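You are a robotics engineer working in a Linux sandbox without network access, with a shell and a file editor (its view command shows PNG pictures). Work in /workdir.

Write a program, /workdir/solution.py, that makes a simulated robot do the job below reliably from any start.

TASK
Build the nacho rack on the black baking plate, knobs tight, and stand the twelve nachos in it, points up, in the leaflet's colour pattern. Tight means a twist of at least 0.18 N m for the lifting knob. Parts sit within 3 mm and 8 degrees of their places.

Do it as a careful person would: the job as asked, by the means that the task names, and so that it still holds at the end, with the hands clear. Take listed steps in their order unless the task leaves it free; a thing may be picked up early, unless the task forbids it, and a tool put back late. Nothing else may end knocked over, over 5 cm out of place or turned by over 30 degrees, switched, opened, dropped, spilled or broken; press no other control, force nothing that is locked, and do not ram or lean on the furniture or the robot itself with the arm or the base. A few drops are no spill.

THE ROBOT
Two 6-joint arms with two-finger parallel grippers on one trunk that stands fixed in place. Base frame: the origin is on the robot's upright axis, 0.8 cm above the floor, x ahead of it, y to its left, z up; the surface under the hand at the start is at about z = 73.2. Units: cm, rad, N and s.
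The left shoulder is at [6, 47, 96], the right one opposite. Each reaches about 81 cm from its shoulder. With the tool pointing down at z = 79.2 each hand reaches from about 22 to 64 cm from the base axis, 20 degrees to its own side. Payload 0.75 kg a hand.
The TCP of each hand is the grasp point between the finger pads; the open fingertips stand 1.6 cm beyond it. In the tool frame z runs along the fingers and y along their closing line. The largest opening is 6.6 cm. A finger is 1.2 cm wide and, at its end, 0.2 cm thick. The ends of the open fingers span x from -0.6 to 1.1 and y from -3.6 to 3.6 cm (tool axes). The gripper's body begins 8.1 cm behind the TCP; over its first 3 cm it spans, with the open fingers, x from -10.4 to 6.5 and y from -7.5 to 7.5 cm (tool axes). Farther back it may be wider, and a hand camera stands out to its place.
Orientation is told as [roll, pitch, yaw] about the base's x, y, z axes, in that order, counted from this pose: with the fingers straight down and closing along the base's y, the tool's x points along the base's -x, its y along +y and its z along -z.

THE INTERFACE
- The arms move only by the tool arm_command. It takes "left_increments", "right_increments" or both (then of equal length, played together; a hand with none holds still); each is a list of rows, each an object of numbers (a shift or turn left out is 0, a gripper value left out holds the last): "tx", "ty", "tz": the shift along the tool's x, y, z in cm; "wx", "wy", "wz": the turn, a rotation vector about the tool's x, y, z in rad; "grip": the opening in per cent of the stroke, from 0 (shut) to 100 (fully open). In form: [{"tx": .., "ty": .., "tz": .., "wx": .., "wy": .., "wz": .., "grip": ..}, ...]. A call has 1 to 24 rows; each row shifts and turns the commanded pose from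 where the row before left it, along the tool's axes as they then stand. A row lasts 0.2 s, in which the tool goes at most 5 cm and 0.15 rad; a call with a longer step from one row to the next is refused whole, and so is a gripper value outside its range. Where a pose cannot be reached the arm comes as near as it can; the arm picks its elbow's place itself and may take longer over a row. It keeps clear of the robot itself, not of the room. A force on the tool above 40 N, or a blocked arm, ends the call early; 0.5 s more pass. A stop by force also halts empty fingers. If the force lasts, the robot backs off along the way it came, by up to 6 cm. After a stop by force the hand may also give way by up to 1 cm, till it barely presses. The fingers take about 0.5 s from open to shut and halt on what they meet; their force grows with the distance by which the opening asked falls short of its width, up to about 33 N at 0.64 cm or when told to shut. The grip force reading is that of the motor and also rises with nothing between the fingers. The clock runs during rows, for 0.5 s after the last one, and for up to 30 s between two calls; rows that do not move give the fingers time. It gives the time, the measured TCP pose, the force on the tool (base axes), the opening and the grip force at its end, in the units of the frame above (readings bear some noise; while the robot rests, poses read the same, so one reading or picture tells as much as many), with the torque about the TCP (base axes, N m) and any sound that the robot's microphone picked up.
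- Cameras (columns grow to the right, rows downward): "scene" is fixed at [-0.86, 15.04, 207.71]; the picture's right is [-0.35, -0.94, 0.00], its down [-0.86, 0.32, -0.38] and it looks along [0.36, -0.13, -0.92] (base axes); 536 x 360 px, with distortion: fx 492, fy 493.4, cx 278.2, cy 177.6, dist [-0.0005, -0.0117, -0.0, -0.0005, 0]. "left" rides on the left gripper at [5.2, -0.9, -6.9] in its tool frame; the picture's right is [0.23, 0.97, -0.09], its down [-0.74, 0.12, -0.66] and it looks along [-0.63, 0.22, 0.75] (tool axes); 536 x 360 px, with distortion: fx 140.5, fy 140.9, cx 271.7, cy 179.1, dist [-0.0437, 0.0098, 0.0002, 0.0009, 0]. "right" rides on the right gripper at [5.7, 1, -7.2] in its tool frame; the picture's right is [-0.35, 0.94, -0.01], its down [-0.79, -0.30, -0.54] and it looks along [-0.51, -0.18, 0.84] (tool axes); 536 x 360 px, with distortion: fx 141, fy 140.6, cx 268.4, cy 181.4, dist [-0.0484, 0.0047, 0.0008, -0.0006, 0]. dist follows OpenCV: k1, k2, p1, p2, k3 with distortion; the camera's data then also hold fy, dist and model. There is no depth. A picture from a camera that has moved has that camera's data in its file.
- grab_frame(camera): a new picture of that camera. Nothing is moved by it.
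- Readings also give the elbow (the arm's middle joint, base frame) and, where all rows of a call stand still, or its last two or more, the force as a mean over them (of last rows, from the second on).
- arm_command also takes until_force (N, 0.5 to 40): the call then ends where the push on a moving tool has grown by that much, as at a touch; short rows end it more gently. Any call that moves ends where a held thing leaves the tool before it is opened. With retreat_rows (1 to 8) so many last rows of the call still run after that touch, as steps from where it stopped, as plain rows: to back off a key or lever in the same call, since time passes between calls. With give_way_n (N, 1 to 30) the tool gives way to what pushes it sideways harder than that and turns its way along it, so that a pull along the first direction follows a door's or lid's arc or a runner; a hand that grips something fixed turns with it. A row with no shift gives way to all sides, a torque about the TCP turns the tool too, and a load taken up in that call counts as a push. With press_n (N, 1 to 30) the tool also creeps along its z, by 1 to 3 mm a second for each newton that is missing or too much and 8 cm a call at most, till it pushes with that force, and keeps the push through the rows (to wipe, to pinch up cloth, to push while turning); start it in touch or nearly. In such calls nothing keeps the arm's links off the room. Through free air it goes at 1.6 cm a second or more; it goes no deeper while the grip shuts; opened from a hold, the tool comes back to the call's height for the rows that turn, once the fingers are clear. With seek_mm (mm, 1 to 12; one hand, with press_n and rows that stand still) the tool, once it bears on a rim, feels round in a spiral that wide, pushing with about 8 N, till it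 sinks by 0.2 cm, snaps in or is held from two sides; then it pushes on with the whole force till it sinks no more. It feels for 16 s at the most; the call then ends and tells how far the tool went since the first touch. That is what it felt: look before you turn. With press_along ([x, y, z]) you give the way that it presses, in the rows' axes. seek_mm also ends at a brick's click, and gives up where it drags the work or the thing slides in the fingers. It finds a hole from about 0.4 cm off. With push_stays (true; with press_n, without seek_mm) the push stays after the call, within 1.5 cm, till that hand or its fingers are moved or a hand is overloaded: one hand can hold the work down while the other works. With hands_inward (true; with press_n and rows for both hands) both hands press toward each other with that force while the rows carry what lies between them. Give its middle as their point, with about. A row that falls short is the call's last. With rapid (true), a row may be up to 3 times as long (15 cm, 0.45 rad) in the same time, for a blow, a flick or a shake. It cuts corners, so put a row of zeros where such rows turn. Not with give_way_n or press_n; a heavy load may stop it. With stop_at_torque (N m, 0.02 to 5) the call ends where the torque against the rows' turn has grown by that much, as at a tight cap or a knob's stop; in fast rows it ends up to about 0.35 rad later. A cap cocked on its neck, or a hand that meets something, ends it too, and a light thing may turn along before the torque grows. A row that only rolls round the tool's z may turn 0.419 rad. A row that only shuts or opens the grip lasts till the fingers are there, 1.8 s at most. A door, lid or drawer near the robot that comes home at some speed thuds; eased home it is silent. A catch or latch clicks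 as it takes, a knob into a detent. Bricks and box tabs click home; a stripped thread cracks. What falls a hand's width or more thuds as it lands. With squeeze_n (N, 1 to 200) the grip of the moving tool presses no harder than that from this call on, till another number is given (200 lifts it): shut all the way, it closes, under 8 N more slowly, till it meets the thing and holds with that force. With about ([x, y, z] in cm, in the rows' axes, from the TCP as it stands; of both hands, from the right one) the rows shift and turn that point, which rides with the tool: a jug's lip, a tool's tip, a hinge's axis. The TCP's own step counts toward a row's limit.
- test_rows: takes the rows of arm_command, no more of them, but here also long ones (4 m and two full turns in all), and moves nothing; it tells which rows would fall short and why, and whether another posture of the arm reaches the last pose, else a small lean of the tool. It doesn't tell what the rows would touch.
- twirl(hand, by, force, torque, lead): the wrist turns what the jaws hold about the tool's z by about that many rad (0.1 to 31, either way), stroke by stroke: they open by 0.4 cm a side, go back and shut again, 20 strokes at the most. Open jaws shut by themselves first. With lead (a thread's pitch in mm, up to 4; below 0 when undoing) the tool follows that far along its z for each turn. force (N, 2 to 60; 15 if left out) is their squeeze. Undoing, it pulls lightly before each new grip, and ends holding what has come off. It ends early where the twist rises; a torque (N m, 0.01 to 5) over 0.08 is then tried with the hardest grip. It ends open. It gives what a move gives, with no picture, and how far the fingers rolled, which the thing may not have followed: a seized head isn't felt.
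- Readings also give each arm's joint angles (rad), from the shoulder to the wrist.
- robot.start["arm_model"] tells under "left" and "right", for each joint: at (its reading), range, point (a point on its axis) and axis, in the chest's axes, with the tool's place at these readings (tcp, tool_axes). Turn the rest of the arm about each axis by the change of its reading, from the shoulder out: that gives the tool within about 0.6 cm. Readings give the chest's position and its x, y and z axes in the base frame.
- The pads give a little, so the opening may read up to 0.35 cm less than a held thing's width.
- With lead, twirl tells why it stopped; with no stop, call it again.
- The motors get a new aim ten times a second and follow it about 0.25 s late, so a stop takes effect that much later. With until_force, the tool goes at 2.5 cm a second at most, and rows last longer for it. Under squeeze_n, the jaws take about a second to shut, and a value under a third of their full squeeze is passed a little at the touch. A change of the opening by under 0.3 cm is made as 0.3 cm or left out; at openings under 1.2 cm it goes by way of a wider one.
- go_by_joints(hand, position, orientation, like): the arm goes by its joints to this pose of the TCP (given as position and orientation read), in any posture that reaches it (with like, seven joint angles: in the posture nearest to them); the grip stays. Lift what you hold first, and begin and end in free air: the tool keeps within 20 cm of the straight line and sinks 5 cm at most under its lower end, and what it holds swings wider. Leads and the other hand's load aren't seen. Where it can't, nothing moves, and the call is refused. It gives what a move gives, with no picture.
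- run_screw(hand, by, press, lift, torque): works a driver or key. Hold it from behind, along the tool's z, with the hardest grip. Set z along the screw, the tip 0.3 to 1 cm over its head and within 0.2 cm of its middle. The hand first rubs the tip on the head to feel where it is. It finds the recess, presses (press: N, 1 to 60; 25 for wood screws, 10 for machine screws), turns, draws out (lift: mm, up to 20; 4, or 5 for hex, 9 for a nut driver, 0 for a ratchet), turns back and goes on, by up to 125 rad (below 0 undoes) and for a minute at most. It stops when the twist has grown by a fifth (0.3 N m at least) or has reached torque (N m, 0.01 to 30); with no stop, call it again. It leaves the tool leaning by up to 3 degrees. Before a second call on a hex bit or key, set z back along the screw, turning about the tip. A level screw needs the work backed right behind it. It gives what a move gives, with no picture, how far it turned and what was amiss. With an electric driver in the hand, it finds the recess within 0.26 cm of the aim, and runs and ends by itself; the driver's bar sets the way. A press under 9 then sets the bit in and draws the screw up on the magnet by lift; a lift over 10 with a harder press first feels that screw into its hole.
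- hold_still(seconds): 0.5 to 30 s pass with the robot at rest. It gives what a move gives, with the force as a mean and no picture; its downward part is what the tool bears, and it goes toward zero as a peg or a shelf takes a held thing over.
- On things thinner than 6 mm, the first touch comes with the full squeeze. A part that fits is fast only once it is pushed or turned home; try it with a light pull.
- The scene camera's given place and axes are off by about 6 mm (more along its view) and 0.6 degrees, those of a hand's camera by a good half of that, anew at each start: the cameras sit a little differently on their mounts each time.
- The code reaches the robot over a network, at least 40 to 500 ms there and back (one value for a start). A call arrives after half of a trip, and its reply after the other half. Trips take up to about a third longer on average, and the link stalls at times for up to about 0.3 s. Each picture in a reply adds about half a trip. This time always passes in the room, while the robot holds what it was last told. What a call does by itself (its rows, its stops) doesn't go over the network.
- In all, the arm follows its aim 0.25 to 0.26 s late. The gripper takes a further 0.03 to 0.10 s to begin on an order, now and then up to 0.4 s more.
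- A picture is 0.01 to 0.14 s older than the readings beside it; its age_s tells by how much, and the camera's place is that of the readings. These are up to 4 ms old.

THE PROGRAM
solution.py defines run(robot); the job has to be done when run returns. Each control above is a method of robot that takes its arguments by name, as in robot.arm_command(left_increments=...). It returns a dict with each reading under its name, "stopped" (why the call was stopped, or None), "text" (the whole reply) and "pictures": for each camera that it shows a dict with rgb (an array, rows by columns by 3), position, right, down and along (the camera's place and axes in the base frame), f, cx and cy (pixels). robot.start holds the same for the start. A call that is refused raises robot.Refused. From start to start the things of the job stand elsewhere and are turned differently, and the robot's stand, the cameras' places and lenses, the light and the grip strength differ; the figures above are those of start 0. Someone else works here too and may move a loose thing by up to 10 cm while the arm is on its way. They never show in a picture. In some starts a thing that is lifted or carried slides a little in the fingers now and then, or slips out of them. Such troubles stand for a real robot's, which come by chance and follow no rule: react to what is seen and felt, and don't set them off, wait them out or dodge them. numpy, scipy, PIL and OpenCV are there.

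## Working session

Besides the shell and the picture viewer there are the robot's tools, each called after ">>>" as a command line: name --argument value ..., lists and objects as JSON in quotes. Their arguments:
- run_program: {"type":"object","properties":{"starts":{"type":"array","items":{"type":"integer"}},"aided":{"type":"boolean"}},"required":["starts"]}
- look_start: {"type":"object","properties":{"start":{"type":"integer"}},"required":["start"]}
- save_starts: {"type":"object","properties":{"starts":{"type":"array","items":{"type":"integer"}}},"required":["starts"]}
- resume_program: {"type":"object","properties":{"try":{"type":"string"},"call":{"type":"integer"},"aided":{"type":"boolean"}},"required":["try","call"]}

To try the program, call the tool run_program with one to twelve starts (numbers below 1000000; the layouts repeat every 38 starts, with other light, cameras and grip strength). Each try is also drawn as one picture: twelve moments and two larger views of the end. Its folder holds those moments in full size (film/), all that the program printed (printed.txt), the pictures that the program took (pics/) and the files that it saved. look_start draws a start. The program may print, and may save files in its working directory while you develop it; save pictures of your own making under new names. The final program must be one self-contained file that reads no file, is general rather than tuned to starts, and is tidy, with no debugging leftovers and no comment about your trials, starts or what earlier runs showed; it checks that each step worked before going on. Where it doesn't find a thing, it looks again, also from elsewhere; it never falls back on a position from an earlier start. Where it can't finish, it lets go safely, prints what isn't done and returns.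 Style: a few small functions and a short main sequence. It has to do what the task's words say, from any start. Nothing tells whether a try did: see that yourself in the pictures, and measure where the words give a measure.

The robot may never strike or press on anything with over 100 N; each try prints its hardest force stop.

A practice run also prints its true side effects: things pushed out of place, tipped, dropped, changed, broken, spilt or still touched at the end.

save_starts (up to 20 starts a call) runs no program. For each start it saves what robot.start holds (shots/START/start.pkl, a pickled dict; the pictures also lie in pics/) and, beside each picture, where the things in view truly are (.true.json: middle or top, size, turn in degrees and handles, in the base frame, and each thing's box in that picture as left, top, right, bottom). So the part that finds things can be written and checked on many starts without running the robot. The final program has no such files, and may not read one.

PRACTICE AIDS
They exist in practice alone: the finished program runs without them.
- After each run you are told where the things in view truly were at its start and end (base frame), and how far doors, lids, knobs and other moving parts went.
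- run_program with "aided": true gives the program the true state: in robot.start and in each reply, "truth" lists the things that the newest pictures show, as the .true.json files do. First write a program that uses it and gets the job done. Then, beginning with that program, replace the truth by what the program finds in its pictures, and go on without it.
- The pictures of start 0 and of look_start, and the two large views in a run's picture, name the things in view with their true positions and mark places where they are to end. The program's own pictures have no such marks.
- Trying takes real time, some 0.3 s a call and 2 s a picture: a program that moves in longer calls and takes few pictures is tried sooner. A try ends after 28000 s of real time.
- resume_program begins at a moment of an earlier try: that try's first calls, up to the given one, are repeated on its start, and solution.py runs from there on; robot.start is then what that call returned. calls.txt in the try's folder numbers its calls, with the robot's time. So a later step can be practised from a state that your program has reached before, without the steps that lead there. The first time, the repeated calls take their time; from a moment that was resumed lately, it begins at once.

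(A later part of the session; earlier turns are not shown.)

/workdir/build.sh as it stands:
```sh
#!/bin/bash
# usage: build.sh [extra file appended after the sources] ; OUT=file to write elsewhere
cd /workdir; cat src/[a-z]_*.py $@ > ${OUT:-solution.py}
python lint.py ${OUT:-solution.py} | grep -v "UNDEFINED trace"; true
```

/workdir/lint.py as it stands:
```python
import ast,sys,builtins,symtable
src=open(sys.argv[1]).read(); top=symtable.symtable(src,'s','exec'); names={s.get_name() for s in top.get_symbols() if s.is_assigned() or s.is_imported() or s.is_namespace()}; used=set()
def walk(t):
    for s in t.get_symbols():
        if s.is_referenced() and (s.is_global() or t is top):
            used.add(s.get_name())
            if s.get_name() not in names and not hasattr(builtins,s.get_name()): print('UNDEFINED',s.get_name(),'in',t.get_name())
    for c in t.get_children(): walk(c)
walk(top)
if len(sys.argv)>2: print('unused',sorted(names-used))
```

```bash
cd /workdir && cat src/j_skills.py src/m_task.py
```

```text
# ---------------------------------------------------------------- carrying things

# Upward forces, friction included, at which the hand counts as touching and as pressing.
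LIGHT, FIRM = 5, 8
# The twist to be read, in N m: well over what is asked, and nearer to it each time that the pads slip first.
TIGHT = 0.33, 0.29, 0.25, 0.21, 0.18


def hop(arm, goal):
    """Takes the tool to a pose, high enough for the hand and its load to pass over everything."""
    start, points, load = arm.tool.pose, hand_points(arm.width), arm.load
    if load:
        points = np.vstack([points, apply(inv(start), load.points)])
    heights = cv2.dilate(relief(arm.world), np.ones((11, 11))) + 2
    way = [start] + arm.line(arm.angles(start), arm.angles(goal), 2)
    low = max(pose[2, 3] - clearance(heights, apply(pose, points)) for pose in way)
    rise = [shift(z=low - start[2, 3]) @ start] if low > start[2, 3] + 0.3 else []
    arm.move(*rise, shift(z=max(low - goal[2, 3], 2)) @ goal, goal)


def offset(pose, goal):
    """How far a frame is up a goal's z axis, and the step that would put it squarely on that axis."""
    above = (inv(goal) @ pose)[2, 3]
    return above, step_of(inv(pose) @ goal @ shift(z=above))


def close_in(arm, pose, goal, lever, tolerance, watched):
    """Brings a frame that rides with the tool down onto a goal in ever shorter steps; both are given by functions.

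    Tells how far above and how far off to the side it ended, with a turn counted at the given lever.
    """
    for count in range(18):
        if count in (0, 2):
            check_present(arm, *watched)
        above, error = offset(pose(), goal())
        off = np.hypot(error[0], abs(error[1]) + lever * abs(error[5]))
        trace("close", above, off, error, arm.force)
        if above < (0.12 if off < tolerance else -0.08):
            break
        before = arm.angles(arm.reading)
        sink(arm, pose(), 0.7 * error, np.clip(above - 1.3, np.clip(0.6 * above, 0.03, 0.4), 0.7 if off > 0.4 else 1.5), lever)
        if arm.force @ goal()[:3, 2] > FIRM:
            return offset(pose(), goal())[0], off
        arm.anchor(before)
    return above, off


def sink(arm, pose, step, drop, lever):
    arm.nudge(pose, step - np.r_[0, 0, drop, 0, 0, 0], np.array([50, 50, 33, 80, 80 + 5 * lever, 50 * lever]))


def check_present(arm, *things):
    """Looks, and objects if one of the things is plainly not where it was."""
    things = [thing for thing in things if thing.shape in COLOURS]
    view = arm.world.look(arm, *things)
    for thing in things:
        match = view.matches.get(thing)
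        trace("  see", thing.shape.name, match and (match.count, match.share, match.quality, match.doubt))
        enough = 0.3 if thing.shape not in NACHOS else 0.15 * (thing.parent is arm.world.table)
        if match and match.count and match.share > 0.25 and match.quality < enough:
            raise Trouble(f"the {thing.shape.name} is not where it was")


def grips(arm, thing, grasp):
    width = thickness(thing, grasp)
    return max(0.05, width - 0.45) < arm.width < width + 0.5


def check_grip(arm, thing):
    if not grips(arm, thing, inv(thing.local)):
        raise Trouble(f"the {thing.shape.name} is not in the {arm.name} hand")


def reach_for(arm, thing, grasp):
    """Brings the tool to a pose on a thing: from as nearly above as its closing line allows, or head on to the other hand."""
    up = (0, 0, -1) if thing.held else (thing.pose @ grasp)[2, :3]
    lead = turn(y=np.arctan2(up[0], up[2]))

    def over(*heights):
        return [thing.pose @ grasp @ lead @ shift(z=height) @ inv(lead) for height in heights]

    arm.move(*over(12, HOVER)) if thing.held else hop(arm, *over(HOVER))
    for _ in range(3):
        if close_in(arm, lambda: arm.tool.pose @ lead, lambda: thing.pose @ grasp @ lead, 2, 0.2, [thing, thing.parent])[0] < 0.6:
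            return
        arm.move(*over(HOVER + 1.5, HOVER), pace=1.0)
    raise Trouble(f"the {arm.name} hand does not get down to the {thing.shape.name}")


def touch_down(arm):
    """Lowers the fingertips by a few millimetres more, or till they touch."""
    for _ in range(4):
        if arm.force[2] < LIGHT:
            sink(arm, arm.tool.pose, np.zeros(6), -0.16, 2)
            trace("touch", arm.tool.pose[2, 3] - arm.world.level, arm.force)


def take(arm, thing, grasp):
    arm.grip(opening(thing, grasp))
    reach_for(arm, thing, grasp)
    if by_edges(thing, grasp):
        touch_down(arm)
    arm.grip(0, squeeze_n=7 if by_edges(thing, grasp) else 24 if thing.shape in NACHOS else 200)
    slip = step_of(inv(arm.tool.pose) @ thing.pose @ grasp) * (1, 0, 1, 0, 1, 0)
    trace("grip", arm.width, slip)
    if thing.held and not grips(arm, thing, grasp):
        raise Trouble(f"the {arm.name} hand has missed the {thing.shape.name}")
    thing.put(arm.tool, frame(slip) @ inv(squared(thing, grasp)), IN_HAND)
    check_grip(arm, thing)


def lower(arm, thing, place, lever):
    """Goes on down till the thing is home or bears on something, and tells how far above its seat it is."""
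    for _ in range(16):
        above, error = offset(place.foot(thing), place.pose)
        entered = above < place.depth * thing.size - 0.45
        trace("lower", above, error, arm.force)
        if above < 0.08 or arm.force[2] > (FIRM if entered else LIGHT):
            break
        sink(arm, place.foot(thing), 0.7 * error, min(above + 0.05, 0.5 if entered else 0.3), lever)
    return above if abs(error[1]) < 0.5 else np.inf


def insert(arm, thing, place, lever):
    """Lowers the held thing into its place, feeling round for the way in where it bears on a rim. Tells whether it went in."""
    home, inside = (0.7, 0.92) if thing.shape is KNOB else (0.22, 0.58)
    before, above = np.inf, lower(arm, thing, place, lever)
    for enough in (home, inside):
        if enough < above < before - 0.3:
            reply = arm.send([{}] * 3, press_n=6, seek_mm=4, press_along=(-arm.tool.pose[2, :3]).tolist())
            trace("seek", reply["stopped"], arm.force)
            arm.command = arm.reading
            place.parent.loosen(PLAY_LYING / 10)
            check_present(arm, thing, place.parent)
            before, above = above, lower(arm, thing, place, lever)
    return above < inside


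def set_down(arm, thing, place):
    """Lowers the held thing onto a place, and lifts it for a new try where it does not go in."""
    lever = 0.5 if thing.shape is KNOB else max(2, thing.shape.radius - 1)
    watched = [thing, place.parent] if place.depth else []
    entry = shift(z=place.depth * thing.size + 0.2)

    def over(*heights):
        return [place.pose @ entry @ shift(z=height) @ place.way_round @ inv(thing.local) for height in heights]

    hop(arm, *over(2))
    for _ in range(4):
        check_grip(arm, thing)
        _, off = close_in(arm, lambda: place.foot(thing), lambda: place.pose @ entry, lever, 0.08 if place.depth else 1, watched)
        if not place.depth:
            lower(arm, thing, place, lever)
            return
        if not suits(inv(thing.local), thing.shape, place):
            raise Trouble(f"the {thing.shape.name} has shifted in the hand")
        if off < 0.2 and insert(arm, thing, place, lever):
            return
        arm.move(*over(3, 1.6), pace=1.0)
        if off < 0.2 and thing.shape in NACHOS:
            show(arm)
            hop(arm, *over(2))
    raise Trouble(f"the {thing.shape.name} does not go into its place")


def twist(arm, plate):
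    """Twists a seated knob bit by bit, till the plate turns along or the pads lose it. Tells the twist that it bears."""
    arm.grip(0, squeeze_n=200)
    start, width, twists = plate.pose, arm.width, collections.deque([0] * 4, 4)
    for _ in range(12):
        if np.mean(twists) < TIGHT[0] and abs(yaw_of(inv(start) @ plate.pose)) < 0.1 and arm.width > width - 0.05:
            arm.roll(0.12, 0.045, rests=2)
            twists.append(arm.moment[2])
            trace("twist", "%.3f" % arm.rolled, arm.moment, arm.force, arm.width)
            if twists[-1] > 0.2:
                arm.world.look(arm, plate)
    return np.mean(twists)


def tighten(arm, knob, place):
    """Runs the held knob down its stud stroke by stroke, with a grip that slips before the thread can strip."""
    height, wanted = norm(knob.local[:3, 3]), iter(TIGHT)
    for stroke in range(18):
        arm.grip(0, squeeze_n=16)
        stopped = arm.roll(2.6 - arm.rolled, 0.4, ahead=0.08, stop_at_torque=0.1)
        trace("stroke", bool(stopped), arm.rolled, arm.moment, arm.force, arm.width, step_of(inv(place.pose) @ arm.tool.pose)[:3])
        check_grip(arm, knob)
        seated = stopped and knob.pose[2, 3] < place.pose[2, 3] + 0.3
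        if seated and arm.rolled < 1.4 and twist(arm, place.parent) >= next(wanted, TIGHT[-1]):
            return
        if stopped or not stroke:
            arm.ease()
        arm.grip(3.8)
        knob.put(place.parent, shift(z=0.2) @ place.seat, spread(0.02, 0.3, 0.3, 0))
        place.parent.loosen(PLAY_LYING / 50)
        arm.roll(-2.85 - arm.rolled, 0.41)
        check_present(arm, knob, place.parent)
        error = apply(knob.pose, (0, 0, height)) - arm.tool.pose[:3, 3]
        trace("knob", step_of(inv(place.pose) @ knob.pose), error)
        if norm(error) > 0.15:
            arm.world.drive({arm: [shift(*error) @ arm.command]})
    raise Trouble("a knob does not get tight")


def let_go(arm, thing, place):
    arm.ease()
    arm.grip(opening(thing, inv(thing.local)))
    if place.depth:
        thing.put(place.parent, place.seat, IN_SLOT if thing.shape in NACHOS else spread(0.03, 0.03, 0.1, 0.2))
        place.parent.loosen(PLAY_LYING / 50)
    else:
        lay_on_table(thing, place.foot(thing), 0.12, place.way_round)
    thing.fitted = thing.shape in NACHOS and place.depth > 0
    arm.move(shift(z=HOVER) @ arm.tool.pose, pace=1.0)
    check_present(arm, thing, thing.parent)
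    trace("left", place.miss(thing), step_of(inv(place.pose) @ thing.pose))
    if place.depth and place.miss(thing) < 0.5:
        thing.fit(place.parent, place.seat)


def lay_on_table(thing, foot, doubt, way_round=np.eye(4)):
    """Notes that a thing lies on the table under an upright frame, within a share of its usual play."""
    thing.put(thing.world.table, shift(*foot[:2, 3]) @ turn(z=yaw_of(foot)) @ way_round, np.zeros(6))
    thing.loosen(doubt * thing.world.play(thing))


def make_way(world, *working):
    for arm in world.arms:
        if arm not in working and norm(arm.tool.pose[:3, 3] - rest_pose(world, arm)[:3, 3]) > 5:
            hop(arm, rest_pose(world, arm))


def pass_over(giver, thing):
    """Hands a thing to the other hand, which takes it by its top."""
    _, pose, grasp = meeting(giver, thing, inv(thing.local))
    if pose is None:
        raise Trouble(f"the {thing.shape.name} cannot be handed over")
    width = opening(thing, inv(thing.local))
    hop(giver, pose @ inv(thing.local))
    check_present(giver, thing)
    take(giver.other, thing, grasp)
    giver.grip(width)
    giver.move(giver.tool.pose @ shift(z=-4), pace=1.0)
    check_present(giver, thing)
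    giver.move(giver.tool.pose @ shift(z=-8))
    make_way(giver.world, giver.other)


def show(arm):
    """Holds a nacho up for the other hand's camera, which sees its face and so how it sits in the fingers."""
    world, nacho = arm.world, arm.load
    make_way(world, arm)
    hop(arm, downward(36, 8 * arm.side, world.level + 15))
    arm.other.grip(6.6)
    hop(arm.other, downward(36, -6 * arm.side, world.level + 17, 90 * arm.side, 45))
    nacho.loosen(world.play(nacho))
    match = world.look(arm.other, nacho).matches[nacho]
    trace("shown", match.quality, match.share, match.step[:6])
    make_way(world, arm)
    if not match.sound:
        lay_aside(world, nacho)
        raise Trouble(f"the {nacho.shape.name} cannot be made out in the hand")


def carry(world, way):
    _, thing, arm, grasp, place = way
    trace("CARRY", thing.shape.name, thing.pose[:3, 3], "to", place and place.pose[:3, 3], arm.name, way[0], grasp[:3, 3], grasp[:3, 2])
    make_way(world, arm)
    if not thing.held:
        take(arm, thing, grasp)
    on_stud = thing.shape is KNOB and place and place.depth
    if not (on_stud and place.miss(thing) < 1):
        if arm.tool.pose[2, 3] < world.level + 10:
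            arm.move(shift(z=HOVER) @ arm.tool.pose, pace=1.0)
        if not place:
            return pass_over(arm, thing)
        set_down(arm, thing, place)
    if on_stud:
        tighten(arm, thing, place)
    let_go(arm, thing, place)


def back_off(world):
    """Frees the hands of whatever they do not carry, and draws them clear of the work and of each other."""
    for arm in sorted(world.arms, key=lambda arm: bool(arm.load)):
        load = arm.load
        if load and not grips(arm, load, inv(load.local)):
            load.lose()
        elif load and load.shape is KNOB and world.plate.distance(load.pose[:3, 3]) < 0.1:
            load.put(world.plate, inv(world.plate.pose) @ load.pose, np.zeros(6))
        if not arm.load:
            arm.grip(arm.width + 1.2 * arm.squeezing)
        if arm.tool.pose[2, 3] < world.level + 12:
            arm.move(shift(z=6) @ arm.tool.pose, pace=1.0)
        elif norm((arm.tool.pose - arm.other.tool.pose)[:3, 3]) < 15:
            arm.move(arm.tool.pose @ shift(z=-9), pace=1.0)


def clear_hands(world):
    """Lays down what the hands carry, except for a nacho that is held by its faces."""
    for arm in world.arms:
        if arm.load and not arm.load.pinched:
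            lay_aside(world, arm.load)
    make_way(world)
    for arm in world.arms:
        if not arm.load:
            arm.grip(6.6)


def lay_aside(world, thing, kept_free=np.False_):
    way = way_aside(world, thing, kept_free)
    if way.cost < np.inf:
        carry(world, way)


# ---------------------------------------------------------------- the job

ROUNDS = 15
# The leaflet's pattern, from the far row to the near one and from left to right.
PATTERN = ((RED, GREEN, YELLOW), (YELLOW, RED, GREEN), (GREEN, RED, YELLOW), (YELLOW, GREEN, RED))


def nacho_places(world):
    return [(shape, Place(world.plate, shift(x, y, PLATE_TOP + RAIL_TOP - SLOT_DEPTH), SLOT_DEPTH))
            for y, row in zip(ROWS, PATTERN) for x, shape in zip(COLUMNS, row)]


def steps(world):
    """The leaflet's steps, each as pairs of a shape and its place."""
    plate, rails, bars = world.plate, PLATE_TOP + RAIL_TOP, PLATE_TOP + RAIL_TOP + BAR_TOP
    pins = (LONG_PIN_TOP, SHORT_PIN_TOP, SHORT_PIN_TOP, LONG_PIN_TOP)
    yield [(RAIL, Place(plate, shift(0, y, PLATE_TOP), top - PLATE_TOP)) for y, top in zip(ROWS, pins)]
    yield [(BAR, Place(plate, shift(x, 0, rails) @ turn(z=90 * DEG), STUD_TOP - rails)) for x in (-END, END)]
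    yield [(KNOB, Place(plate, shift(x, 0, bars), STUD_TOP - bars)) for x in (-END, END)]
    for first in range(0, 12, 3):
        yield nacho_places(world)[first:first + 3]


def open_steps(world):
    """What each of the unfinished steps still wants."""
    wants = ([(shape, place) for shape, place in step if not place.sitter(shape)] for step in steps(world))
    return [wanted for wanted in wants if wanted]


def spare_parts(world):
    settled = [place.sitter(shape) for step in steps(world) for shape, place in step]
    return [thing for thing in world.all(RAIL, BAR, KNOB, *NACHOS) if thing not in settled]


def easiest_way(world, things, wanted):
    """The best way to bring one of some things to a place that wants its shape; relays are the second choice."""
    for relayed in (False, True):
        jobs = [(thing, [place for shape, place in wanted if shape is thing.shape and not place.sitter(*NACHOS)])
                for thing in things]
        best = min((way_to(world, thing, places, relayed) for thing, places in jobs if places), key=cost_of, default=NO_WAY)
        if best.cost < RELAY_COST + 2:
            break
    return best


def urgent_way(world, wants):
    """The way for what is in a hand or lies astray on the plate: to its place if that is ready, or else aside."""
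    spare, on_plate = spare_parts(world), swept(world.plate, world.plate.pose, 0)
    urgent = [thing for thing in spare if thing.held] or [thing for thing in spare if on_plate[cells_of(thing.points)].mean() > 0.1]
    ways = itertools.chain((easiest_way(world, urgent, wanted) for wanted in wants), (way_aside(world, thing) for thing in urgent))
    return next((way for way in ways if way is not NO_WAY), NO_WAY)


def next_ways(world, wants):
    """The ways to go on, in order of preference. Loose nachos go before any board is slid."""
    yield urgent_way(world, wants)
    if not any(arm.load for arm in world.arms):
        shape, loose = wants[0][0][0], [thing for thing in spare_parts(world) if thing.parent.shape is not BOARD]
        yield easiest_way(world, loose, wants[0])
        for board in world.all(BOARD) if shape in NACHOS else []:
            fetch_board(world, board)
        for strip in [thing for thing in loose if thing.shape is shape in (RAIL, BAR) and thing.upright][:1]:
            fetch_strip(world, strip)
        yield from (easiest_way(world, spare_parts(world), wanted) for wanted in wants)


def build(world):
    if not world.plate.found:
        raise Trouble("the plate is not to be seen")
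    if not any(arm.load for arm in world.arms):
        fetch_plate(world)
    for _ in range(60):
        wants = open_steps(world)
        if not wants:
            return
        for arm in world.arms:
            if arm.load and arm.load.pinched:
                show(arm)
        shape = wants[0][0][0]
        way = next((way for way in next_ways(world, wants if shape in NACHOS else wants[:1]) if way is not NO_WAY), None)
        if not way:
            break
        carry(world, way)
    raise Trouble(f"no {shape.name} can be brought to its place")


def undone(world):
    """What is still to do, in words."""
    if not world.plate.found:
        return ["the plate is not to be seen"]
    gaps = [f"a {shape.name} is not in its place" for wanted in open_steps(world) for shape, _ in wanted]
    gaps += ["a nacho leans in its slot" for _ in world.leaning]
    return gaps + ["a board is not back in its place" for _ in strayed_boards(world)]


def straighten(world):
    """Pinches the nachos that lean in their slots, which sets them upright."""
    for place in world.leaning:
        nacho = place.sitter(*NACHOS)
        for _, arm, grasp in holds_of(world, nacho)[:1]:
            trace("STRAIGHTEN", nacho.shape.name, nacho.middle)
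            make_way(world, arm)
            take(arm, nacho, grasp)
            let_go(arm, nacho, place)


def tidy(world):
    for board in strayed_boards(world):
        slide(world, board, world.homes[board])


def attempt(world, *actions):
    """Does some actions in turn, and tells whether they all worked."""
    try:
        for action in actions:
            action(world)
    except (Trouble, world.robot.Refused) as trouble:
        trace("TROUBLE", trouble)
        print("Trouble:", trouble)
        world.mishaps += [arm.tool.pose for arm in world.arms if arm.tool.pose[2, 3] < world.level + 8]
        return False
    return True


def empty_hands(world):
    for arm in world.arms:
        if arm.load:
            lay_aside(world, arm.load)


def run(robot):
    world = World(robot)
    for _ in range(ROUNDS):
        if attempt(world, back_off, clear_hands, survey):
            if not undone(world):
                print("The rack is built and loaded.")
                return
            attempt(world, build, straighten, tidy)
    attempt(world, back_off, empty_hands, tidy)
    attempt(world, back_off, make_way)
    print("Not done:", "; ".join(undone(world)) or "the last check")
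```

```bash
cd /workdir && cat /tmp/m1.txt /tmp/m2.txt; ./build.sh exp/x_main.py
```

```text
15 True sim 971 cpu 19
22 True sim 963 cpu 14
27 True sim 967 cpu 23
Traceback (most recent call last):
  File "/workdir/exp/mock.py", line 44, in <module>
    W=mock(n); t0=time.time(); ok=S.attempt(W,S.back_off,S.clear_hands,S.build,S.tidy,S.back_off,S.clear_hands); print(n,ok,'sim %.0f cpu %.0f'%(W.robot.t,time.time()-t0),flush=True)
  File "/workdir/exp/mock.py", line 40, in mock
    W=load(n); W.robot=Mock(W); return W
  File "<string>", line 6, in load
FileNotFoundError: [Errno 2] No such file or directory: 'lay/28.pkl'
```

>>> run_program --starts '[15,22,27,28,29,30,31,33,34,36,37,14]' --aided true

```text
start 15: the program ran to its end; ended at 1604 s after 1098 calls; force stops 0; side effects: none; picture: runs/037_start15/film.png
truly, at the start (base frame, cm): baking plate middle [53.8, -2.9, 76.5], turned -82.0 degrees; slotted rail middle [35.5, 13.4, 75.1], turned -89.0 degrees; slotted rail middle [30.5, -11.3, 75.1], turned -97.0 degrees; slotted rail middle [44.4, 18.0, 75.1], turned -108.0 degrees; slotted rail middle [34.1, -14.9, 75.1], turned -100.0 degrees; clamp bar middle [52.1, 39.9, 74.7], turned 108.0 degrees; clamp bar middle [31.8, -34.6, 74.7], turned -111.0 degrees; spinach nacho middle [56.9, 24.8, 77.1], turned 94.0 degrees; spinach nacho middle [61.2, 25.0, 77.1], turned 94.0 degrees; spinach nacho middle [53.2, -28.0, 77.1], turned 71.0 degrees; spinach nacho middle [65.9, 17.7, 77.1], turned 94.0 degrees; beetroot nacho middle [61.7, 17.4, 77.1], turned 94.0 degrees; beetroot nacho middle [54.6, -36.7, 77.1], turned 71.0 degrees; beetroot nacho middle [57.4, 17.1, 77.1], turned 92.0 degrees; beetroot nacho middle [46.5,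 -33.8, 77.1], turned -110.0 degrees; corn nacho middle [57.2, -29.5, 77.1], turned 70.0 degrees
truly, at the end (base frame, cm): baking plate middle [43.0, -1.0, 76.5], turned -84.0 degrees; slotted rail middle [37.0, -1.6, 75.8], turned -84.0 degrees; slotted rail middle [45.1, -0.7, 75.8], turned -84.0 degrees; slotted rail middle [49.2, -0.5, 75.8], turned -84.0 degrees; slotted rail middle [41.0, -1.3, 75.8], turned -84.0 degrees; clamp bar middle [42.1, 9.4, 77.1], turned 96.0 degrees; clamp bar middle [44.0, -11.5, 77.1], turned -84.0 degrees; spinach nacho middle [40.5, 4.8, 78.0], turned 96.0 degrees; spinach nacho middle [49.2, -0.6, 78.0], turned 95.0 degrees; spinach nacho middle [45.8, -7.1, 78.0], turned 96.0 degrees; spinach nacho middle [37.1, -1.7, 78.0], turned 95.0 degrees; beetroot nacho middle [48.6, 5.7, 78.0], turned 95.0 degrees; beetroot nacho middle [41.1, -1.1, 78.0], turned 96.0 degrees; beetroot nacho middle [37.7, -7.8, 78.0], turned 96.0 degrees; beetroot nacho middle [45.1, -0.6, 78.0], turned -84.0 degrees; corn nacho middle [41.6, -7.6, 78.0], turned 96.0 degrees
The rack is built and loaded.
calls 1098 t 1604 cpu 44

start 22: the program ran to its end; ended at 1672 s after 1056 calls; force stops 0; side effects: none; picture: runs/037_start22/film.png
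truly, at the start (base frame, cm): baking plate middle [56.7, 7.2, 76.5], turned -111.0 degrees; slotted rail middle [33.8, 21.3, 75.2], turned -92.0 degrees; slotted rail middle [28.8, -5.8, 75.2], turned -103.0 degrees; slotted rail middle [45.5, 34.4, 75.2], turned 116.0 degrees; slotted rail middle [39.9, -2.1, 75.2], turned -58.0 degrees; clamp bar middle [57.5, 46.3, 74.9], turned -84.0 degrees; clamp bar middle [36.3, -21.3, 74.9], turned 140.0 degrees; spinach nacho middle [62.3, 36.1, 77.0], turned 56.0 degrees; spinach nacho middle [65.0, 26.4, 77.0], turned -123.0 degrees; spinach nacho middle [52.0, -16.0, 77.0], turned 75.0 degrees; spinach nacho middle [65.5, 34.1, 77.0], turned -123.0 degrees; beetroot nacho middle [61.8, 28.5, 77.0], turned 57.0 degrees; beetroot nacho middle [68.6, 32.1, 77.0], turned 57.0 degrees; beetroot nacho middle [54.0, -23.4, 77.0], turned 76.0 degrees; beetroot nacho middle [48.4, -15.1, 77.0], turned -104.0 degrees; corn nacho middle [55.6, -16.9, 77.0], turned 75.0 degrees
truly, at the end (base frame, cm): baking plate middle [40.1, 1.6, 76.5], turned -115.0 degrees; slotted rail middle [45.0, -0.6, 75.9], turned -115.0 degrees; slotted rail middle [35.3, 3.8, 75.9], turned -115.0 degrees; slotted rail middle [41.7, 0.9, 75.9], turned -114.0 degrees; slotted rail middle [38.5, 2.4, 75.9], turned -115.0 degrees; clamp bar middle [44.0, 10.0, 77.0], turned -114.0 degrees; clamp bar middle [36.1, -6.8, 77.0], turned 65.0 degrees; spinach nacho middle [39.4, -4.3, 77.8], turned 66.0 degrees; spinach nacho middle [35.2, 3.7, 77.8], turned 65.0 degrees; spinach nacho middle [45.0, -0.6, 77.8], turned 65.0 degrees; spinach nacho middle [40.8, 7.4, 77.8], turned 65.0 degrees; beetroot nacho middle [47.2, 4.3, 77.8], turned -115.0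 degrees; beetroot nacho middle [33.0, -1.1, 77.8], turned -115.0 degrees; beetroot nacho middle [38.6, 2.4, 77.8], turned 65.0 degrees; beetroot nacho middle [41.7, 0.8, 77.8], turned -115.0 degrees; corn nacho middle [37.5, 8.8, 77.8], turned 65.0 degrees
The rack is built and loaded.
calls 1056 t 1672 cpu 48

start 27: the program ran to its end; ended at 1300 s after 1044 calls; force stops 0; side effects: none; picture: runs/037_start27/film.png
truly, at the start (base frame, cm): baking plate middle [47.6, -0.2, 76.0], turned -2.0 degrees; slotted rail middle [27.1, 13.8, 74.6], turned -101.0 degrees; slotted rail middle [23.1, -15.6, 74.6], turned -94.0 degrees; slotted rail middle [32.2, 13.1, 74.6], turned -97.0 degrees; slotted rail middle [31.4, -13.3, 74.6], turned -87.0 degrees; clamp bar middle [45.0, 40.1, 74.1], turned -117.0 degrees; clamp bar middle [43.7, -37.4, 74.1], turned -84.0 degrees; spinach nacho middle [54.5, 19.1, 76.6], turned -111.0 degrees; spinach nacho middle [50.4, 20.6, 76.6], turned -110.0 degrees; spinach nacho middle [53.0, 27.9, 76.6], turned -110.0 degrees; spinach nacho middle [45.8, -26.3, 76.6], turned -97.0 degrees; beetroot nacho middle [55.1, -19.4, 76.6], turned 83.0 degrees; beetroot nacho middle [46.4, 22.0, 76.6], turned -110.0 degrees; beetroot nacho middle [46.6, -18.5, 76.6], turned 84.0 degrees; beetroot nacho middle [50.1, -26.7, 76.6], turned 84.0 degrees; corn nacho middle [57.1, 26.4, 76.6], turned 72.0 degrees
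truly, at the end (base frame, cm): baking plate middle [37.3, 4.1, 76.0], turned 27.0 degrees; slotted rail middle [36.4, 6.0, 75.3], turned 27.0 degrees; slotted rail middle [38.2, 2.2, 75.3], turned 26.0 degrees; slotted rail middle [34.6, 9.5, 75.3], turned 27.0 degrees; slotted rail middle [40.1, -1.4, 75.3], turned -153.0 degrees; clamp bar middle [27.8, -0.6, 76.6], turned -153.0 degrees; clamp bar middle [46.9, 8.8, 76.6], turned 27.0 degrees; spinach nacho middle [42.0, 8.8, 77.5], turned 26.0 degrees; spinach nacho middle [34.5, 9.6, 77.5], turned 27.0 degrees; spinach nacho middle [40.1, -1.3, 77.5], turned -153.0 degrees; spinach nacho middle [32.6, -0.6, 77.5], turned -153.0 degrees; beetroot nacho middle [38.3, 2.2, 77.5], turned 26.0 degrees; beetroot nacho middle [28.9, 6.6, 77.5], turned 26.0 degrees; beetroot nacho middle [36.5, 6.1, 77.5], turned 27.0 degrees; beetroot nacho middle [45.6, 1.3, 77.5], turned 27.0 degrees; corn nacho middle [44.0, 5.0, 77.5], turned 27.0 degrees
The rack is built and loaded.
calls 1044 t 1300 cpu 50

start 28: the program ran to its end; ended at 1339 s after 1061 calls; force stops 0; side effects: none; picture: runs/037_start28/film.png
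truly, at the start (base frame, cm): baking plate middle [45.6, 13.7, 76.3], turned 3.0 degrees; slotted rail middle [24.5, 19.2, 75.0], turned -73.0 degrees; slotted rail middle [33.7, -3.0, 75.0], turned -76.0 degrees; slotted rail middle [30.0, 22.6, 75.0], turned -82.0 degrees; slotted rail middle [42.2, -26.8, 75.0], turned 2.0 degrees; clamp bar middle [26.1, 43.8, 74.6], turned -87.0 degrees; clamp bar middle [41.5, -19.8, 74.6], turned -61.0 degrees; spinach nacho middle [58.0, -1.7, 76.9], turned -63.0 degrees; spinach nacho middle [44.0, 34.9, 76.9], turned -116.0 degrees; spinach nacho middle [54.5, -3.6, 76.9], turned -63.0 degrees; spinach nacho middle [51.2, 31.3, 76.9], turned -116.0 degrees; beetroot nacho middle [47.6, 33.1, 76.9], turned 64.0 degrees; beetroot nacho middle [54.4, 37.8, 76.9], turned 62.0 degrees; beetroot nacho middle [57.8, -10.0, 76.9], turned 118.0 degrees; beetroot nacho middle [61.4, -8.1, 76.9], turned 118.0 degrees; corn nacho middle [50.9, -5.5, 76.9], turned 118.0 degrees
truly, at the end (base frame, cm): baking plate middle [36.5, 4.6, 76.3], turned 20.0 degrees; slotted rail middle [35.8, 6.5, 75.7], turned -160.0 degrees; slotted rail middle [37.2, 2.9, 75.7], turned -160.0 degrees; slotted rail middle [34.5, 10.0, 75.7], turned 20.0 degrees; slotted rail middle [38.4, -0.7, 75.7], turned 20.0 degrees; clamp bar middle [45.8, 8.1, 76.8], turned -160.0 degrees; clamp bar middle [27.1, 1.4, 76.8], turned 20.0 degrees; spinach nacho middle [34.5, 10.0, 77.7], turned -161.0 degrees; spinach nacho middle [31.7, 1.0, 77.7], turned -160.0 degrees; spinach nacho middle [38.4, -0.6, 77.7], turned -160.0 degrees; spinach nacho middle [41.6, 8.5, 77.7], turned -160.0 degrees; beetroot nacho middle [36.0, 6.5, 77.7], turned 20.0 degrees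; beetroot nacho middle [37.1, 2.9, 77.7], turned 20.0 degrees; beetroot nacho middle [29.0, 8.0, 77.7], turned 20.0 degrees; beetroot nacho middle [44.1, 1.4, 77.7], turned 20.0 degrees; corn nacho middle [32.9, -2.6, 77.7], turned 19.0 degrees
Trouble: the rail is not where it was
The rack is built and loaded.
calls 1061 t 1339 cpu 50

start 29: the program ran to its end; ended at 1247 s after 1075 calls; force stops 0; side effects: none; picture: runs/037_start29/film.png
truly, at the start (base frame, cm): baking plate middle [56.1, 3.9, 75.7], turned -103.0 degrees; slotted rail middle [45.5, 28.1, 74.4], turned 86.0 degrees; slotted rail middle [28.7, -9.7, 74.4], turned -84.0 degrees; slotted rail middle [32.7, 14.4, 74.4], turned -100.0 degrees; slotted rail middle [37.4, 6.8, 74.4], turned 75.0 degrees; clamp bar middle [36.4, 36.3, 74.0], turned -27.0 degrees; clamp bar middle [42.0, -34.9, 74.0], turned -95.0 degrees; spinach nacho middle [40.3, -16.8, 76.2], turned 81.0 degrees; spinach nacho middle [58.0, 24.3, 76.2], turned 78.0 degrees; spinach nacho middle [59.3, 31.0, 76.2], turned 78.0 degrees; spinach nacho middle [55.6, 31.7, 76.2], turned -103.0 degrees; beetroot nacho middle [54.3, 25.1, 76.2], turned 78.0 degrees; beetroot nacho middle [36.7, -22.1, 75.7], turned 80.0 degrees; beetroot nacho middle [51.9, 32.5, 76.2], turned 79.0 degrees; beetroot nacho middle [43.0, -24.1, 76.2], turned 81.0 degrees; corn nacho middle [47.8, -17.9, 76.2], turned 81.0 degrees
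truly, at the end (base frame, cm): baking plate middle [41.1, 4.3, 75.7], turned -104.0 degrees; slotted rail middle [46.3, 2.9, 75.1], turned 76.0 degrees; slotted rail middle [35.9, 5.6, 75.1], turned -104.0 degrees; slotted rail middle [42.8, 3.8, 75.1], turned -104.0 degrees; slotted rail middle [39.4, 4.7, 75.1], turned 76.0 degrees; clamp bar middle [43.4, 13.3, 76.2], turned -104.0 degrees; clamp bar middle [38.9, -4.8, 76.2], turned -104.0 degrees; spinach nacho middle [41.5, -1.6, 77.0], turned 76.0 degrees; spinach nacho middle [46.4, 3.0, 77.0], turned 76.0 degrees; spinach nacho middle [35.9, 5.5, 77.0], turned 76.0 degrees; spinach nacho middle [40.8, 9.9, 77.0], turned -104.0 degrees; beetroot nacho middle [42.9, 3.8, 77.0], turned 76.0 degrees; beetroot nacho middle [47.8, 8.5, 77.0], turned -104.0 degrees; beetroot nacho middle [39.4, 4.5, 77.0], turned 76.0 degrees; beetroot nacho middle [34.7, 0.3, 77.0], turned 76.0 degrees; corn nacho middle [38.1, -0.6, 77.0], turned 76.0 degrees
The rack is built and loaded.
calls 1075 t 1247 cpu 48

start 30: the program ran to its end; ended at 1564 s after 1205 calls; force stops 0; side effects: none; picture: runs/037_start30/film.png
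truly, at the start (base frame, cm): baking plate middle [56.2, 2.4, 75.6], turned -110.0 degrees; slotted rail middle [35.5, 21.3, 74.2], turned -103.0 degrees; slotted rail middle [30.5, -5.9, 74.2], turned -108.0 degrees; slotted rail middle [45.1, 16.4, 74.2], turned -107.0 degrees; slotted rail middle [37.3, -5.0, 74.2], turned -95.0 degrees; clamp bar middle [46.1, 40.8, 73.8], turned -47.0 degrees; clamp bar middle [42.6, -20.4, 73.8], turned 174.0 degrees; spinach nacho middle [54.6, -30.7, 76.1], turned 64.0 degrees; spinach nacho middle [51.1, -29.0, 76.1], turned 64.0 degrees; spinach nacho middle [68.7, 28.2, 76.1], turned -94.0 degrees; spinach nacho middle [68.5, 21.2, 76.1], turned -92.0 degrees; beetroot nacho middle [64.6, 21.4, 76.1], turned 88.0 degrees; beetroot nacho middle [60.7, 21.5, 76.1], turned 86.0 degrees; beetroot nacho middle [50.6, -20.9, 76.1], turned 64.0 degrees; beetroot nacho middle [47.6, -27.3, 76.1], turned -116.0 degrees; corn nacho middle [60.9, 28.5, 76.1], turned -92.0 degrees
truly, at the end (base frame, cm): baking plate middle [41.7, 2.0, 75.6], turned -113.0 degrees; slotted rail middle [43.4, 1.3, 74.9], turned -113.0 degrees; slotted rail middle [36.5, 4.2, 74.9], turned -113.0 degrees; slotted rail middle [46.9, -0.1, 74.9], turned -113.0 degrees; slotted rail middle [40.0, 2.7, 74.9], turned -113.0 degrees; clamp bar middle [45.4, 11.0, 76.1], turned -113.0 degrees; clamp bar middle [37.9, -6.9, 76.1], turned 67.0 degrees; spinach nacho middle [41.2, -4.1, 76.9], turned 67.0 degrees; spinach nacho middle [46.8, -0.3, 76.9], turned 67.0 degrees; spinach nacho middle [42.2, 8.1, 76.9], turned 67.0 degrees; spinach nacho middle [36.5, 4.0, 76.9], turned 67.0 degrees; beetroot nacho middle [40.0, 2.7, 76.9], turned 67.0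 degrees; beetroot nacho middle [49.1, 5.1, 76.9], turned -113.0 degrees; beetroot nacho middle [43.4, 1.2, 76.9], turned 67.0 degrees; beetroot nacho middle [34.2, -1.1, 76.9], turned -113.0 degrees; corn nacho middle [45.7, 6.4, 76.9], turned -113.0 degrees
The rack is built and loaded.
calls 1205 t 1564 cpu 46

start 31: the program ran to its end; ended at 1083 s after 867 calls; force stops 0; side effects: none; picture: runs/037_start31/film.png
truly, at the start (base frame, cm): baking plate middle [44.0, 1.0, 75.4], turned -82.0 degrees; slotted rail middle [25.1, 12.7, 74.0], turned 103.0 degrees; slotted rail middle [29.1, -18.5, 74.0], turned -83.0 degrees; slotted rail middle [30.9, 8.6, 74.0], turned -85.0 degrees; slotted rail middle [32.9, -17.1, 74.0], turned -82.0 degrees; clamp bar middle [23.5, 30.7, 73.6], turned 40.0 degrees; clamp bar middle [45.9, -23.4, 73.6], turned 180.0 degrees; spinach nacho middle [51.1, 31.6, 76.0], turned 119.0 degrees; spinach nacho middle [47.4, 29.4, 76.0], turned 121.0 degrees; spinach nacho middle [53.3, -19.2, 76.0], turned 98.0 degrees; spinach nacho middle [51.3, 22.8, 76.0], turned -59.0 degrees; beetroot nacho middle [54.4, -26.9, 76.0], turned 98.0 degrees; beetroot nacho middle [55.0, 24.9, 76.0], turned 121.0 degrees; beetroot nacho middle [43.7, 27.2, 76.0], turned 120.0 degrees; beetroot nacho middle [57.5, -18.6, 76.0], turned 98.0 degrees; corn nacho middle [58.6, -26.3, 76.0], turned 98.0 degrees
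truly, at the end (base frame, cm): baking plate middle [43.4, 1.1, 75.4], turned -88.0 degrees; slotted rail middle [45.5, 1.2, 74.7], turned -88.0 degrees; slotted rail middle [41.3, 1.1, 74.7], turned -88.0 degrees; slotted rail middle [37.3, 0.8, 74.7], turned -88.0 degrees; slotted rail middle [49.5, 1.4, 74.7], turned -88.0 degrees; clamp bar middle [43.0, 11.7, 76.0], turned 92.0 degrees; clamp bar middle [43.9, -9.5, 76.0], turned 92.0 degrees; spinach nacho middle [37.3, 1.0, 76.9], turned 92.0 degrees; spinach nacho middle [41.0, 7.4, 76.9], turned 92.0 degrees; spinach nacho middle [45.8, -5.0, 76.9], turned 92.0 degrees; spinach nacho middle [49.5, 1.4, 76.9], turned -88.0 degrees; beetroot nacho middle [37.6, -5.5, 76.9], turned 93.0 degrees; beetroot nacho middle [49.3, 7.5, 76.9], turned 92.0 degrees; beetroot nacho middle [45.5, 1.1, 76.9], turned 92.0 degrees; beetroot nacho middle [41.3, 0.9, 76.9], turned 92.0 degrees; corn nacho middle [49.9, -4.8, 76.9], turned 92.0 degrees
The rack is built and loaded.
calls 867 t 1083 cpu 36

start 33: the program ran to its end; ended at 1795 s after 1129 calls; force stops 0; side effects: nr bar2 is still touched; picture: runs/037_start33/film.png
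truly, at the start (base frame, cm): baking plate middle [43.6, -9.5, 76.1], turned -112.0 degrees; slotted rail middle [26.2, 6.1, 74.9], turned -104.0 degrees; slotted rail middle [23.8, -17.4, 74.9], turned -108.0 degrees; slotted rail middle [35.3, 9.4, 74.9], turned 72.0 degrees; slotted rail middle [28.9, -20.8, 74.9], turned -108.0 degrees; clamp bar middle [62.4, 30.3, 74.5], turned -130.0 degrees; clamp bar middle [33.5, -41.8, 74.5], turned -115.0 degrees; spinach nacho middle [40.3, -27.8, 76.6], turned 75.0 degrees; spinach nacho middle [38.7, -34.3, 76.6], turned 75.0 degrees; spinach nacho middle [42.3, -35.2, 76.6], turned -105.0 degrees; spinach nacho middle [57.9, 11.9, 76.6], turned 64.0 degrees; beetroot nacho middle [54.5, 13.5, 76.6], turned -115.0 degrees; beetroot nacho middle [47.5, -29.5, 76.6], turned -105.0 degrees; beetroot nacho middle [43.9, -28.6, 76.6], turned 77.0 degrees; beetroot nacho middle [57.4, 19.6, 76.6], turned 65.0 degrees; corn nacho middle [46.0, -36.0, 76.6], turned 77.0 degrees
truly, at the end (base frame, cm): baking plate middle [39.1, 0.5, 76.1], turned -115.0 degrees; slotted rail middle [34.4, 2.8, 75.5], turned -115.0 degrees; slotted rail middle [37.5, 1.3, 75.5], turned -115.0 degrees; slotted rail middle [40.8, -0.2, 75.5], turned 65.0 degrees; slotted rail middle [44.0, -1.7, 75.5], turned 65.0 degrees; clamp bar middle [43.1, 8.9, 76.6], turned 65.0 degrees; clamp bar middle [33.6, -36.1, 94.8], turned -29.0 degrees; spinach nacho middle [40.5, -27.7, 76.6], turned 77.0 degrees; spinach nacho middle [38.7, -34.3, 76.6], turned 75.0 degrees; spinach nacho middle [42.3, -35.2, 76.6], turned -105.0 degrees; spinach nacho middle [57.9, 11.9, 76.6], turned 64.0 degrees; beetroot nacho middle [54.5, 13.5, 76.6], turned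 -115.0 degrees; beetroot nacho middle [47.5, -29.5, 76.6], turned -105.0 degrees; beetroot nacho middle [43.9, -28.6, 76.6], turned 77.0 degrees; beetroot nacho middle [57.4, 19.5, 76.6], turned 64.0 degrees; corn nacho middle [46.0, -36.0, 76.6], turned 77.0 degrees
Trouble: stopped in row 6 (right hand): the held thing left the tool; the commanded pose is now the measured one
Trouble: the rail is not where it was
Trouble: stopped in row 8 (left hand): the held thing left the tool; the commanded pose is now the measured one
Trouble: stopped in row 9 (right hand): the held thing left the tool; the commanded pose is now the measured one
Trouble: the bar is not where it was
Trouble: the bar does not go into its place
Trouble: no bar can be brought to its place
Trouble: no bar can be brought to its place
Trouble: no bar can be brought to its place
Trouble: no bar can be brought to its place
Trouble: no bar can be brought to its place
Trouble: no bar can be brought to its place
Trouble: no bar can be brought to its place
Trouble: no bar can be brought to its place
Trouble: no bar can be brought to its place
Not done: a bar is not in its place; a knob is not in its place; a knob is not in its place; a red nacho is not in its place; a green nacho is not in its place; a yellow nacho is not in its place; a yellow nacho is not in its place; a red nacho is not in its place; a green nacho is not in its place; a green nacho is not in its place; a red nacho is not in its place; a yellow nacho is not in its place; a yellow nacho is not in its place; a green nacho is not in its place; a red nacho is not in its place
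calls 1129 t 1795 cpu 114

start 34: the program ran to its end; ended at 2376 s after 1555 calls; force stops 0; side effects: none; picture: runs/037_start34/film.png
truly, at the start (base frame, cm): baking plate middle [57.6, 4.6, 77.0], turned -95.0 degrees; slotted rail middle [28.3, 21.9, 75.6], turned -85.0 degrees; slotted rail middle [35.3, -13.4, 75.6], turned -89.0 degrees; slotted rail middle [33.8, 15.4, 75.6], turned -84.0 degrees; slotted rail middle [43.8, -9.0, 75.6], turned 87.0 degrees; clamp bar middle [46.6, 46.8, 75.2], turned -71.0 degrees; clamp bar middle [41.8, -32.6, 75.2], turned -72.0 degrees; spinach nacho middle [51.7, 27.5, 77.6], turned 62.0 degrees; spinach nacho middle [57.6, -16.3, 77.6], turned 75.0 degrees; spinach nacho middle [49.3, -21.0, 77.1], turned -112.0 degrees; spinach nacho middle [55.2, 34.0, 77.6], turned -118.0 degrees; beetroot nacho middle [55.8, -23.5, 77.6], turned -105.0 degrees; beetroot nacho middle [51.6, 36.0, 77.6], turned -118.0 degrees; beetroot nacho middle [59.8, -24.5, 77.6], turned -104.0 degrees; beetroot nacho middle [55.3, 25.5, 77.6], turned 63.0 degrees; corn nacho middle [61.6, -17.3, 77.6], turned 76.0 degrees
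truly, at the end (base frame, cm): baking plate middle [38.6, 5.0, 77.0], turned -111.0 degrees; slotted rail middle [40.5, 4.3, 76.4], turned -111.0 degrees; slotted rail middle [44.1, 3.0, 76.4], turned 69.0 degrees; slotted rail middle [36.8, 5.6, 76.4], turned -111.0 degrees; slotted rail middle [33.2, 7.1, 76.4], turned 70.0 degrees; clamp bar middle [42.2, 14.5, 77.6], turned -111.0 degrees; clamp bar middle [35.1, -4.5, 77.6], turned -111.0 degrees; spinach nacho middle [33.1, 6.9, 78.4], turned -110.0 degrees; spinach nacho middle [38.5, -1.3, 78.4], turned 69.0 degrees; spinach nacho middle [44.1, 3.0, 78.4], turned -111.0 degrees; spinach nacho middle [38.9, 11.4, 78.4], turned 69.0 degrees; beetroot nacho middle [36.8, 5.8, 78.4], turned -110.0 degrees; beetroot nacho middle [46.3, 8.5, 78.4], turned 69.0 degrees; beetroot nacho middle [40.5, 4.1, 78.4], turned -110.0 degrees; corn nacho middle [35.2, 12.7, 78.4], turned 70.0 degrees; corn nacho middle [42.0, -2.8, 78.4], turned 69.0 degrees
Trouble: the knob is not where it was
Trouble: no knob can be brought to its place
Trouble: no knob can be brought to its place
Trouble: no knob can be brought to its place
Trouble: no knob can be brought to its place
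Trouble: the plate is not where it was
The rack is built and loaded.
calls 1555 t 2376 cpu 146

start 36: the program ran to its end; ended at 1175 s after 959 calls; force stops 0; side effects: none; picture: runs/037_start36/film.png
truly, at the start (base frame, cm): baking plate middle [49.7, 7.5, 76.8], turned -83.0 degrees; slotted rail middle [27.8, 12.9, 75.5], turned -75.0 degrees; slotted rail middle [37.7, -24.7, 75.5], turned -89.0 degrees; slotted rail middle [35.3, 18.8, 75.5], turned -82.0 degrees; slotted rail middle [69.4, -28.1, 75.5], turned -145.0 degrees; clamp bar middle [31.0, 46.5, 75.1], turned 126.0 degrees; clamp bar middle [43.7, -18.0, 75.1], turned -168.0 degrees; spinach nacho middle [48.2, 28.0, 77.3], turned -100.0 degrees; spinach nacho middle [45.6, 35.3, 77.3], turned 80.0 degrees; spinach nacho middle [57.1, -18.8, 77.3], turned 96.0 degrees; spinach nacho middle [56.5, -12.0, 77.3], turned -84.0 degrees; beetroot nacho middle [49.0, -12.6, 77.3], turned 96.0 degrees; beetroot nacho middle [53.3, -19.1, 77.3], turned -84.0 degrees; beetroot nacho middle [49.6, -19.4, 77.3], turned -85.0 degrees; beetroot nacho middle [52.8, -12.3, 77.3], turned 95.0 degrees; corn nacho middle [44.5, 28.6, 77.3], turned -101.0 degrees
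truly, at the end (base frame, cm): baking plate middle [40.0, 4.5, 76.8], turned -90.0 degrees; slotted rail middle [34.7, 4.6, 76.2], turned -90.0 degrees; slotted rail middle [45.4, 4.5, 76.2], turned -90.0 degrees; slotted rail middle [38.2, 4.6, 76.2], turned -90.0 degrees; slotted rail middle [41.8, 4.5, 76.2], turned -90.0 degrees; clamp bar middle [40.1, 13.8, 77.3], turned 90.0 degrees; clamp bar middle [40.0, -4.7, 77.3], turned 90.0 degrees; spinach nacho middle [45.4, 4.4, 78.1], turned -90.0 degrees; spinach nacho middle [38.2, 10.1, 78.1], turned 90.0 degrees; spinach nacho middle [41.8, -1.0, 78.1], turned 90.0 degrees; spinach nacho middle [34.7, 4.7, 78.1], turned -90.0 degrees; beetroot nacho middle [41.8, 4.6, 78.1], turned 90.0 degrees; beetroot nacho middle [34.6, -1.0, 78.1], turned -90.0 degrees; beetroot nacho middle [38.2, 4.8, 78.1], turned -90.0 degrees; beetroot nacho middle [45.4, 10.2, 78.1], turned 90.0 degrees; corn nacho middle [41.9, 10.0, 78.1], turned -91.0 degrees
The rack is built and loaded.
calls 959 t 1175 cpu 43

start 37: the program ran to its end; ended at 1377 s after 1132 calls; force stops 0; side effects: none; picture: runs/037_start37/film.png
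truly, at the start (base frame, cm): baking plate middle [52.5, -5.2, 77.2], turned -84.0 degrees; slotted rail middle [30.0, 14.9, 75.8], turned -102.0 degrees; slotted rail middle [26.3, -13.7, 75.8], turned -96.0 degrees; slotted rail middle [38.5, 35.4, 75.8], turned -76.0 degrees; slotted rail middle [36.6, -11.9, 75.8], turned -97.0 degrees; clamp bar middle [47.8, 35.5, 75.3], turned 167.0 degrees; clamp bar middle [35.6, -33.2, 75.3], turned 131.0 degrees; spinach nacho middle [53.7, -35.0, 77.8], turned -104.0 degrees; spinach nacho middle [49.6, -33.9, 77.8], turned -104.0 degrees; spinach nacho middle [51.7, -26.4, 77.8], turned 76.0 degrees; spinach nacho middle [58.3, 22.0, 77.8], turned -90.0 degrees; beetroot nacho middle [54.0, 14.3, 77.8], turned 90.0 degrees; beetroot nacho middle [54.0, 22.0, 77.8], turned 90.0 degrees; beetroot nacho middle [45.4, -32.8, 77.8], turned 75.0 degrees; beetroot nacho middle [49.7, 14.3, 77.8], turned -89.0 degrees; corn nacho middle [55.8, -27.6, 77.8], turned 75.0 degrees
truly, at the end (base frame, cm): baking plate middle [42.2, -5.3, 77.2], turned -83.0 degrees; slotted rail middle [48.3, -4.6, 76.5], turned -83.0 degrees; slotted rail middle [36.2, -6.1, 76.5], turned -83.0 degrees; slotted rail middle [44.3, -5.1, 76.5], turned -83.0 degrees; slotted rail middle [40.1, -5.5, 76.5], turned -83.0 degrees; clamp bar middle [40.9, 5.2, 77.8], turned -83.0 degrees; clamp bar middle [43.5, -15.9, 77.8], turned 97.0 degrees; spinach nacho middle [36.1, -6.0, 78.7], turned -83.0 degrees; spinach nacho middle [45.0, -11.3, 78.7], turned -83.0 degrees; spinach nacho middle [48.3, -4.5, 78.7], turned 97.0 degrees; spinach nacho middle [39.3, 0.8, 78.7], turned -83.0 degrees; beetroot nacho middle [40.2, -5.6, 78.7], turned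 97.0 degrees; beetroot nacho middle [36.9, -12.4, 78.7], turned 97.0 degrees; beetroot nacho middle [44.2, -5.3, 78.7], turned 97.0 degrees; beetroot nacho middle [47.6, 1.5, 78.7], turned -83.0 degrees; corn nacho middle [40.9, -11.6, 78.7], turned 97.0 degrees
Trouble: stopped in row 8 (right hand): the held thing left the tool; the commanded pose is now the measured one
Trouble: stopped in row 15 (right hand): the held thing left the tool; the commanded pose is now the measured one
The rack is built and loaded.
calls 1132 t 1377 cpu 45

start 14: the program ran to its end; ended at 2601 s after 1175 calls; force stops 0; side effects: none; picture: runs/037_start14/film.png
truly, at the start (base frame, cm): baking plate middle [53.8, -2.1, 76.2], turned -109.0 degrees; slotted rail middle [30.9, 12.5, 74.8], turned -101.0 degrees; slotted rail middle [38.5, -6.1, 74.8], turned -102.0 degrees; slotted rail middle [41.4, 24.3, 74.8], turned 75.0 degrees; slotted rail middle [28.2, -15.2, 74.8], turned -107.0 degrees; clamp bar middle [49.3, 32.4, 74.3], turned -7.0 degrees; clamp bar middle [60.0, -37.4, 74.3], turned 31.0 degrees; spinach nacho middle [59.0, 25.4, 76.8], turned -100.0 degrees; spinach nacho middle [51.2, -30.4, 76.8], turned -102.0 degrees; spinach nacho middle [47.0, -29.5, 76.8], turned 78.0 degrees; spinach nacho middle [50.7, 18.3, 76.3], turned 83.0 degrees; beetroot nacho middle [44.4, -21.0, 76.8], turned -102.0 degrees; beetroot nacho middle [61.9, 17.1, 76.8], turned 80.0 degrees; beetroot nacho middle [52.8, -22.8, 76.8], turned -102.0 degrees; beetroot nacho middle [48.6, -21.9, 76.8], turned 78.0 degrees; corn nacho middle [57.7, 17.8, 76.8], turned 80.0 degrees
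truly, at the end (base frame, cm): baking plate middle [40.6, 1.4, 76.2], turned -109.0 degrees; slotted rail middle [42.5, 0.8, 75.5], turned -109.0 degrees; slotted rail middle [38.6, 2.2, 75.5], turned -109.0 degrees; slotted rail middle [46.4, -0.6, 75.5], turned 71.0 degrees; slotted rail middle [34.9, 3.5, 75.5], turned -109.0 degrees; clamp bar middle [44.1, 11.4, 76.8], turned 71.0 degrees; clamp bar middle [57.4, -38.1, 74.9], turned -147.0 degrees; spinach nacho middle [59.0, 25.4, 76.8], turned -100.0 degrees; spinach nacho middle [51.2, -30.4, 76.8], turned -102.0 degrees; spinach nacho middle [46.9, -29.5, 76.8], turned 78.0 degrees; spinach nacho middle [50.7, 18.3, 76.3], turned 83.0 degrees; beetroot nacho middle [44.4, -21.0, 76.8], turned -102.0 degrees; beetroot nacho middle [61.9, 17.1, 76.8], turned 80.0 degrees; beetroot nacho middle [52.8, -22.8, 76.8], turned -102.0 degrees; beetroot nacho middle [48.6, -21.9, 76.8], turned 78.0 degrees; corn nacho middle [57.7, 17.8, 76.8], turned 80.0 degrees
Trouble: stopped in row 6 (right hand): the held thing left the tool; the commanded pose is now the measured one
Trouble: no bar can be brought to its place
Trouble: no bar can be brought to its place
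Trouble: no bar can be brought to its place
Trouble: no bar can be brought to its place
Trouble: no bar can be brought to its place
Trouble: no bar can be brought to its place
Trouble: no bar can be brought to its place
Trouble: no bar can be brought to its place
EXC Cap()
calls 1175 t 2600 cpu 688
```

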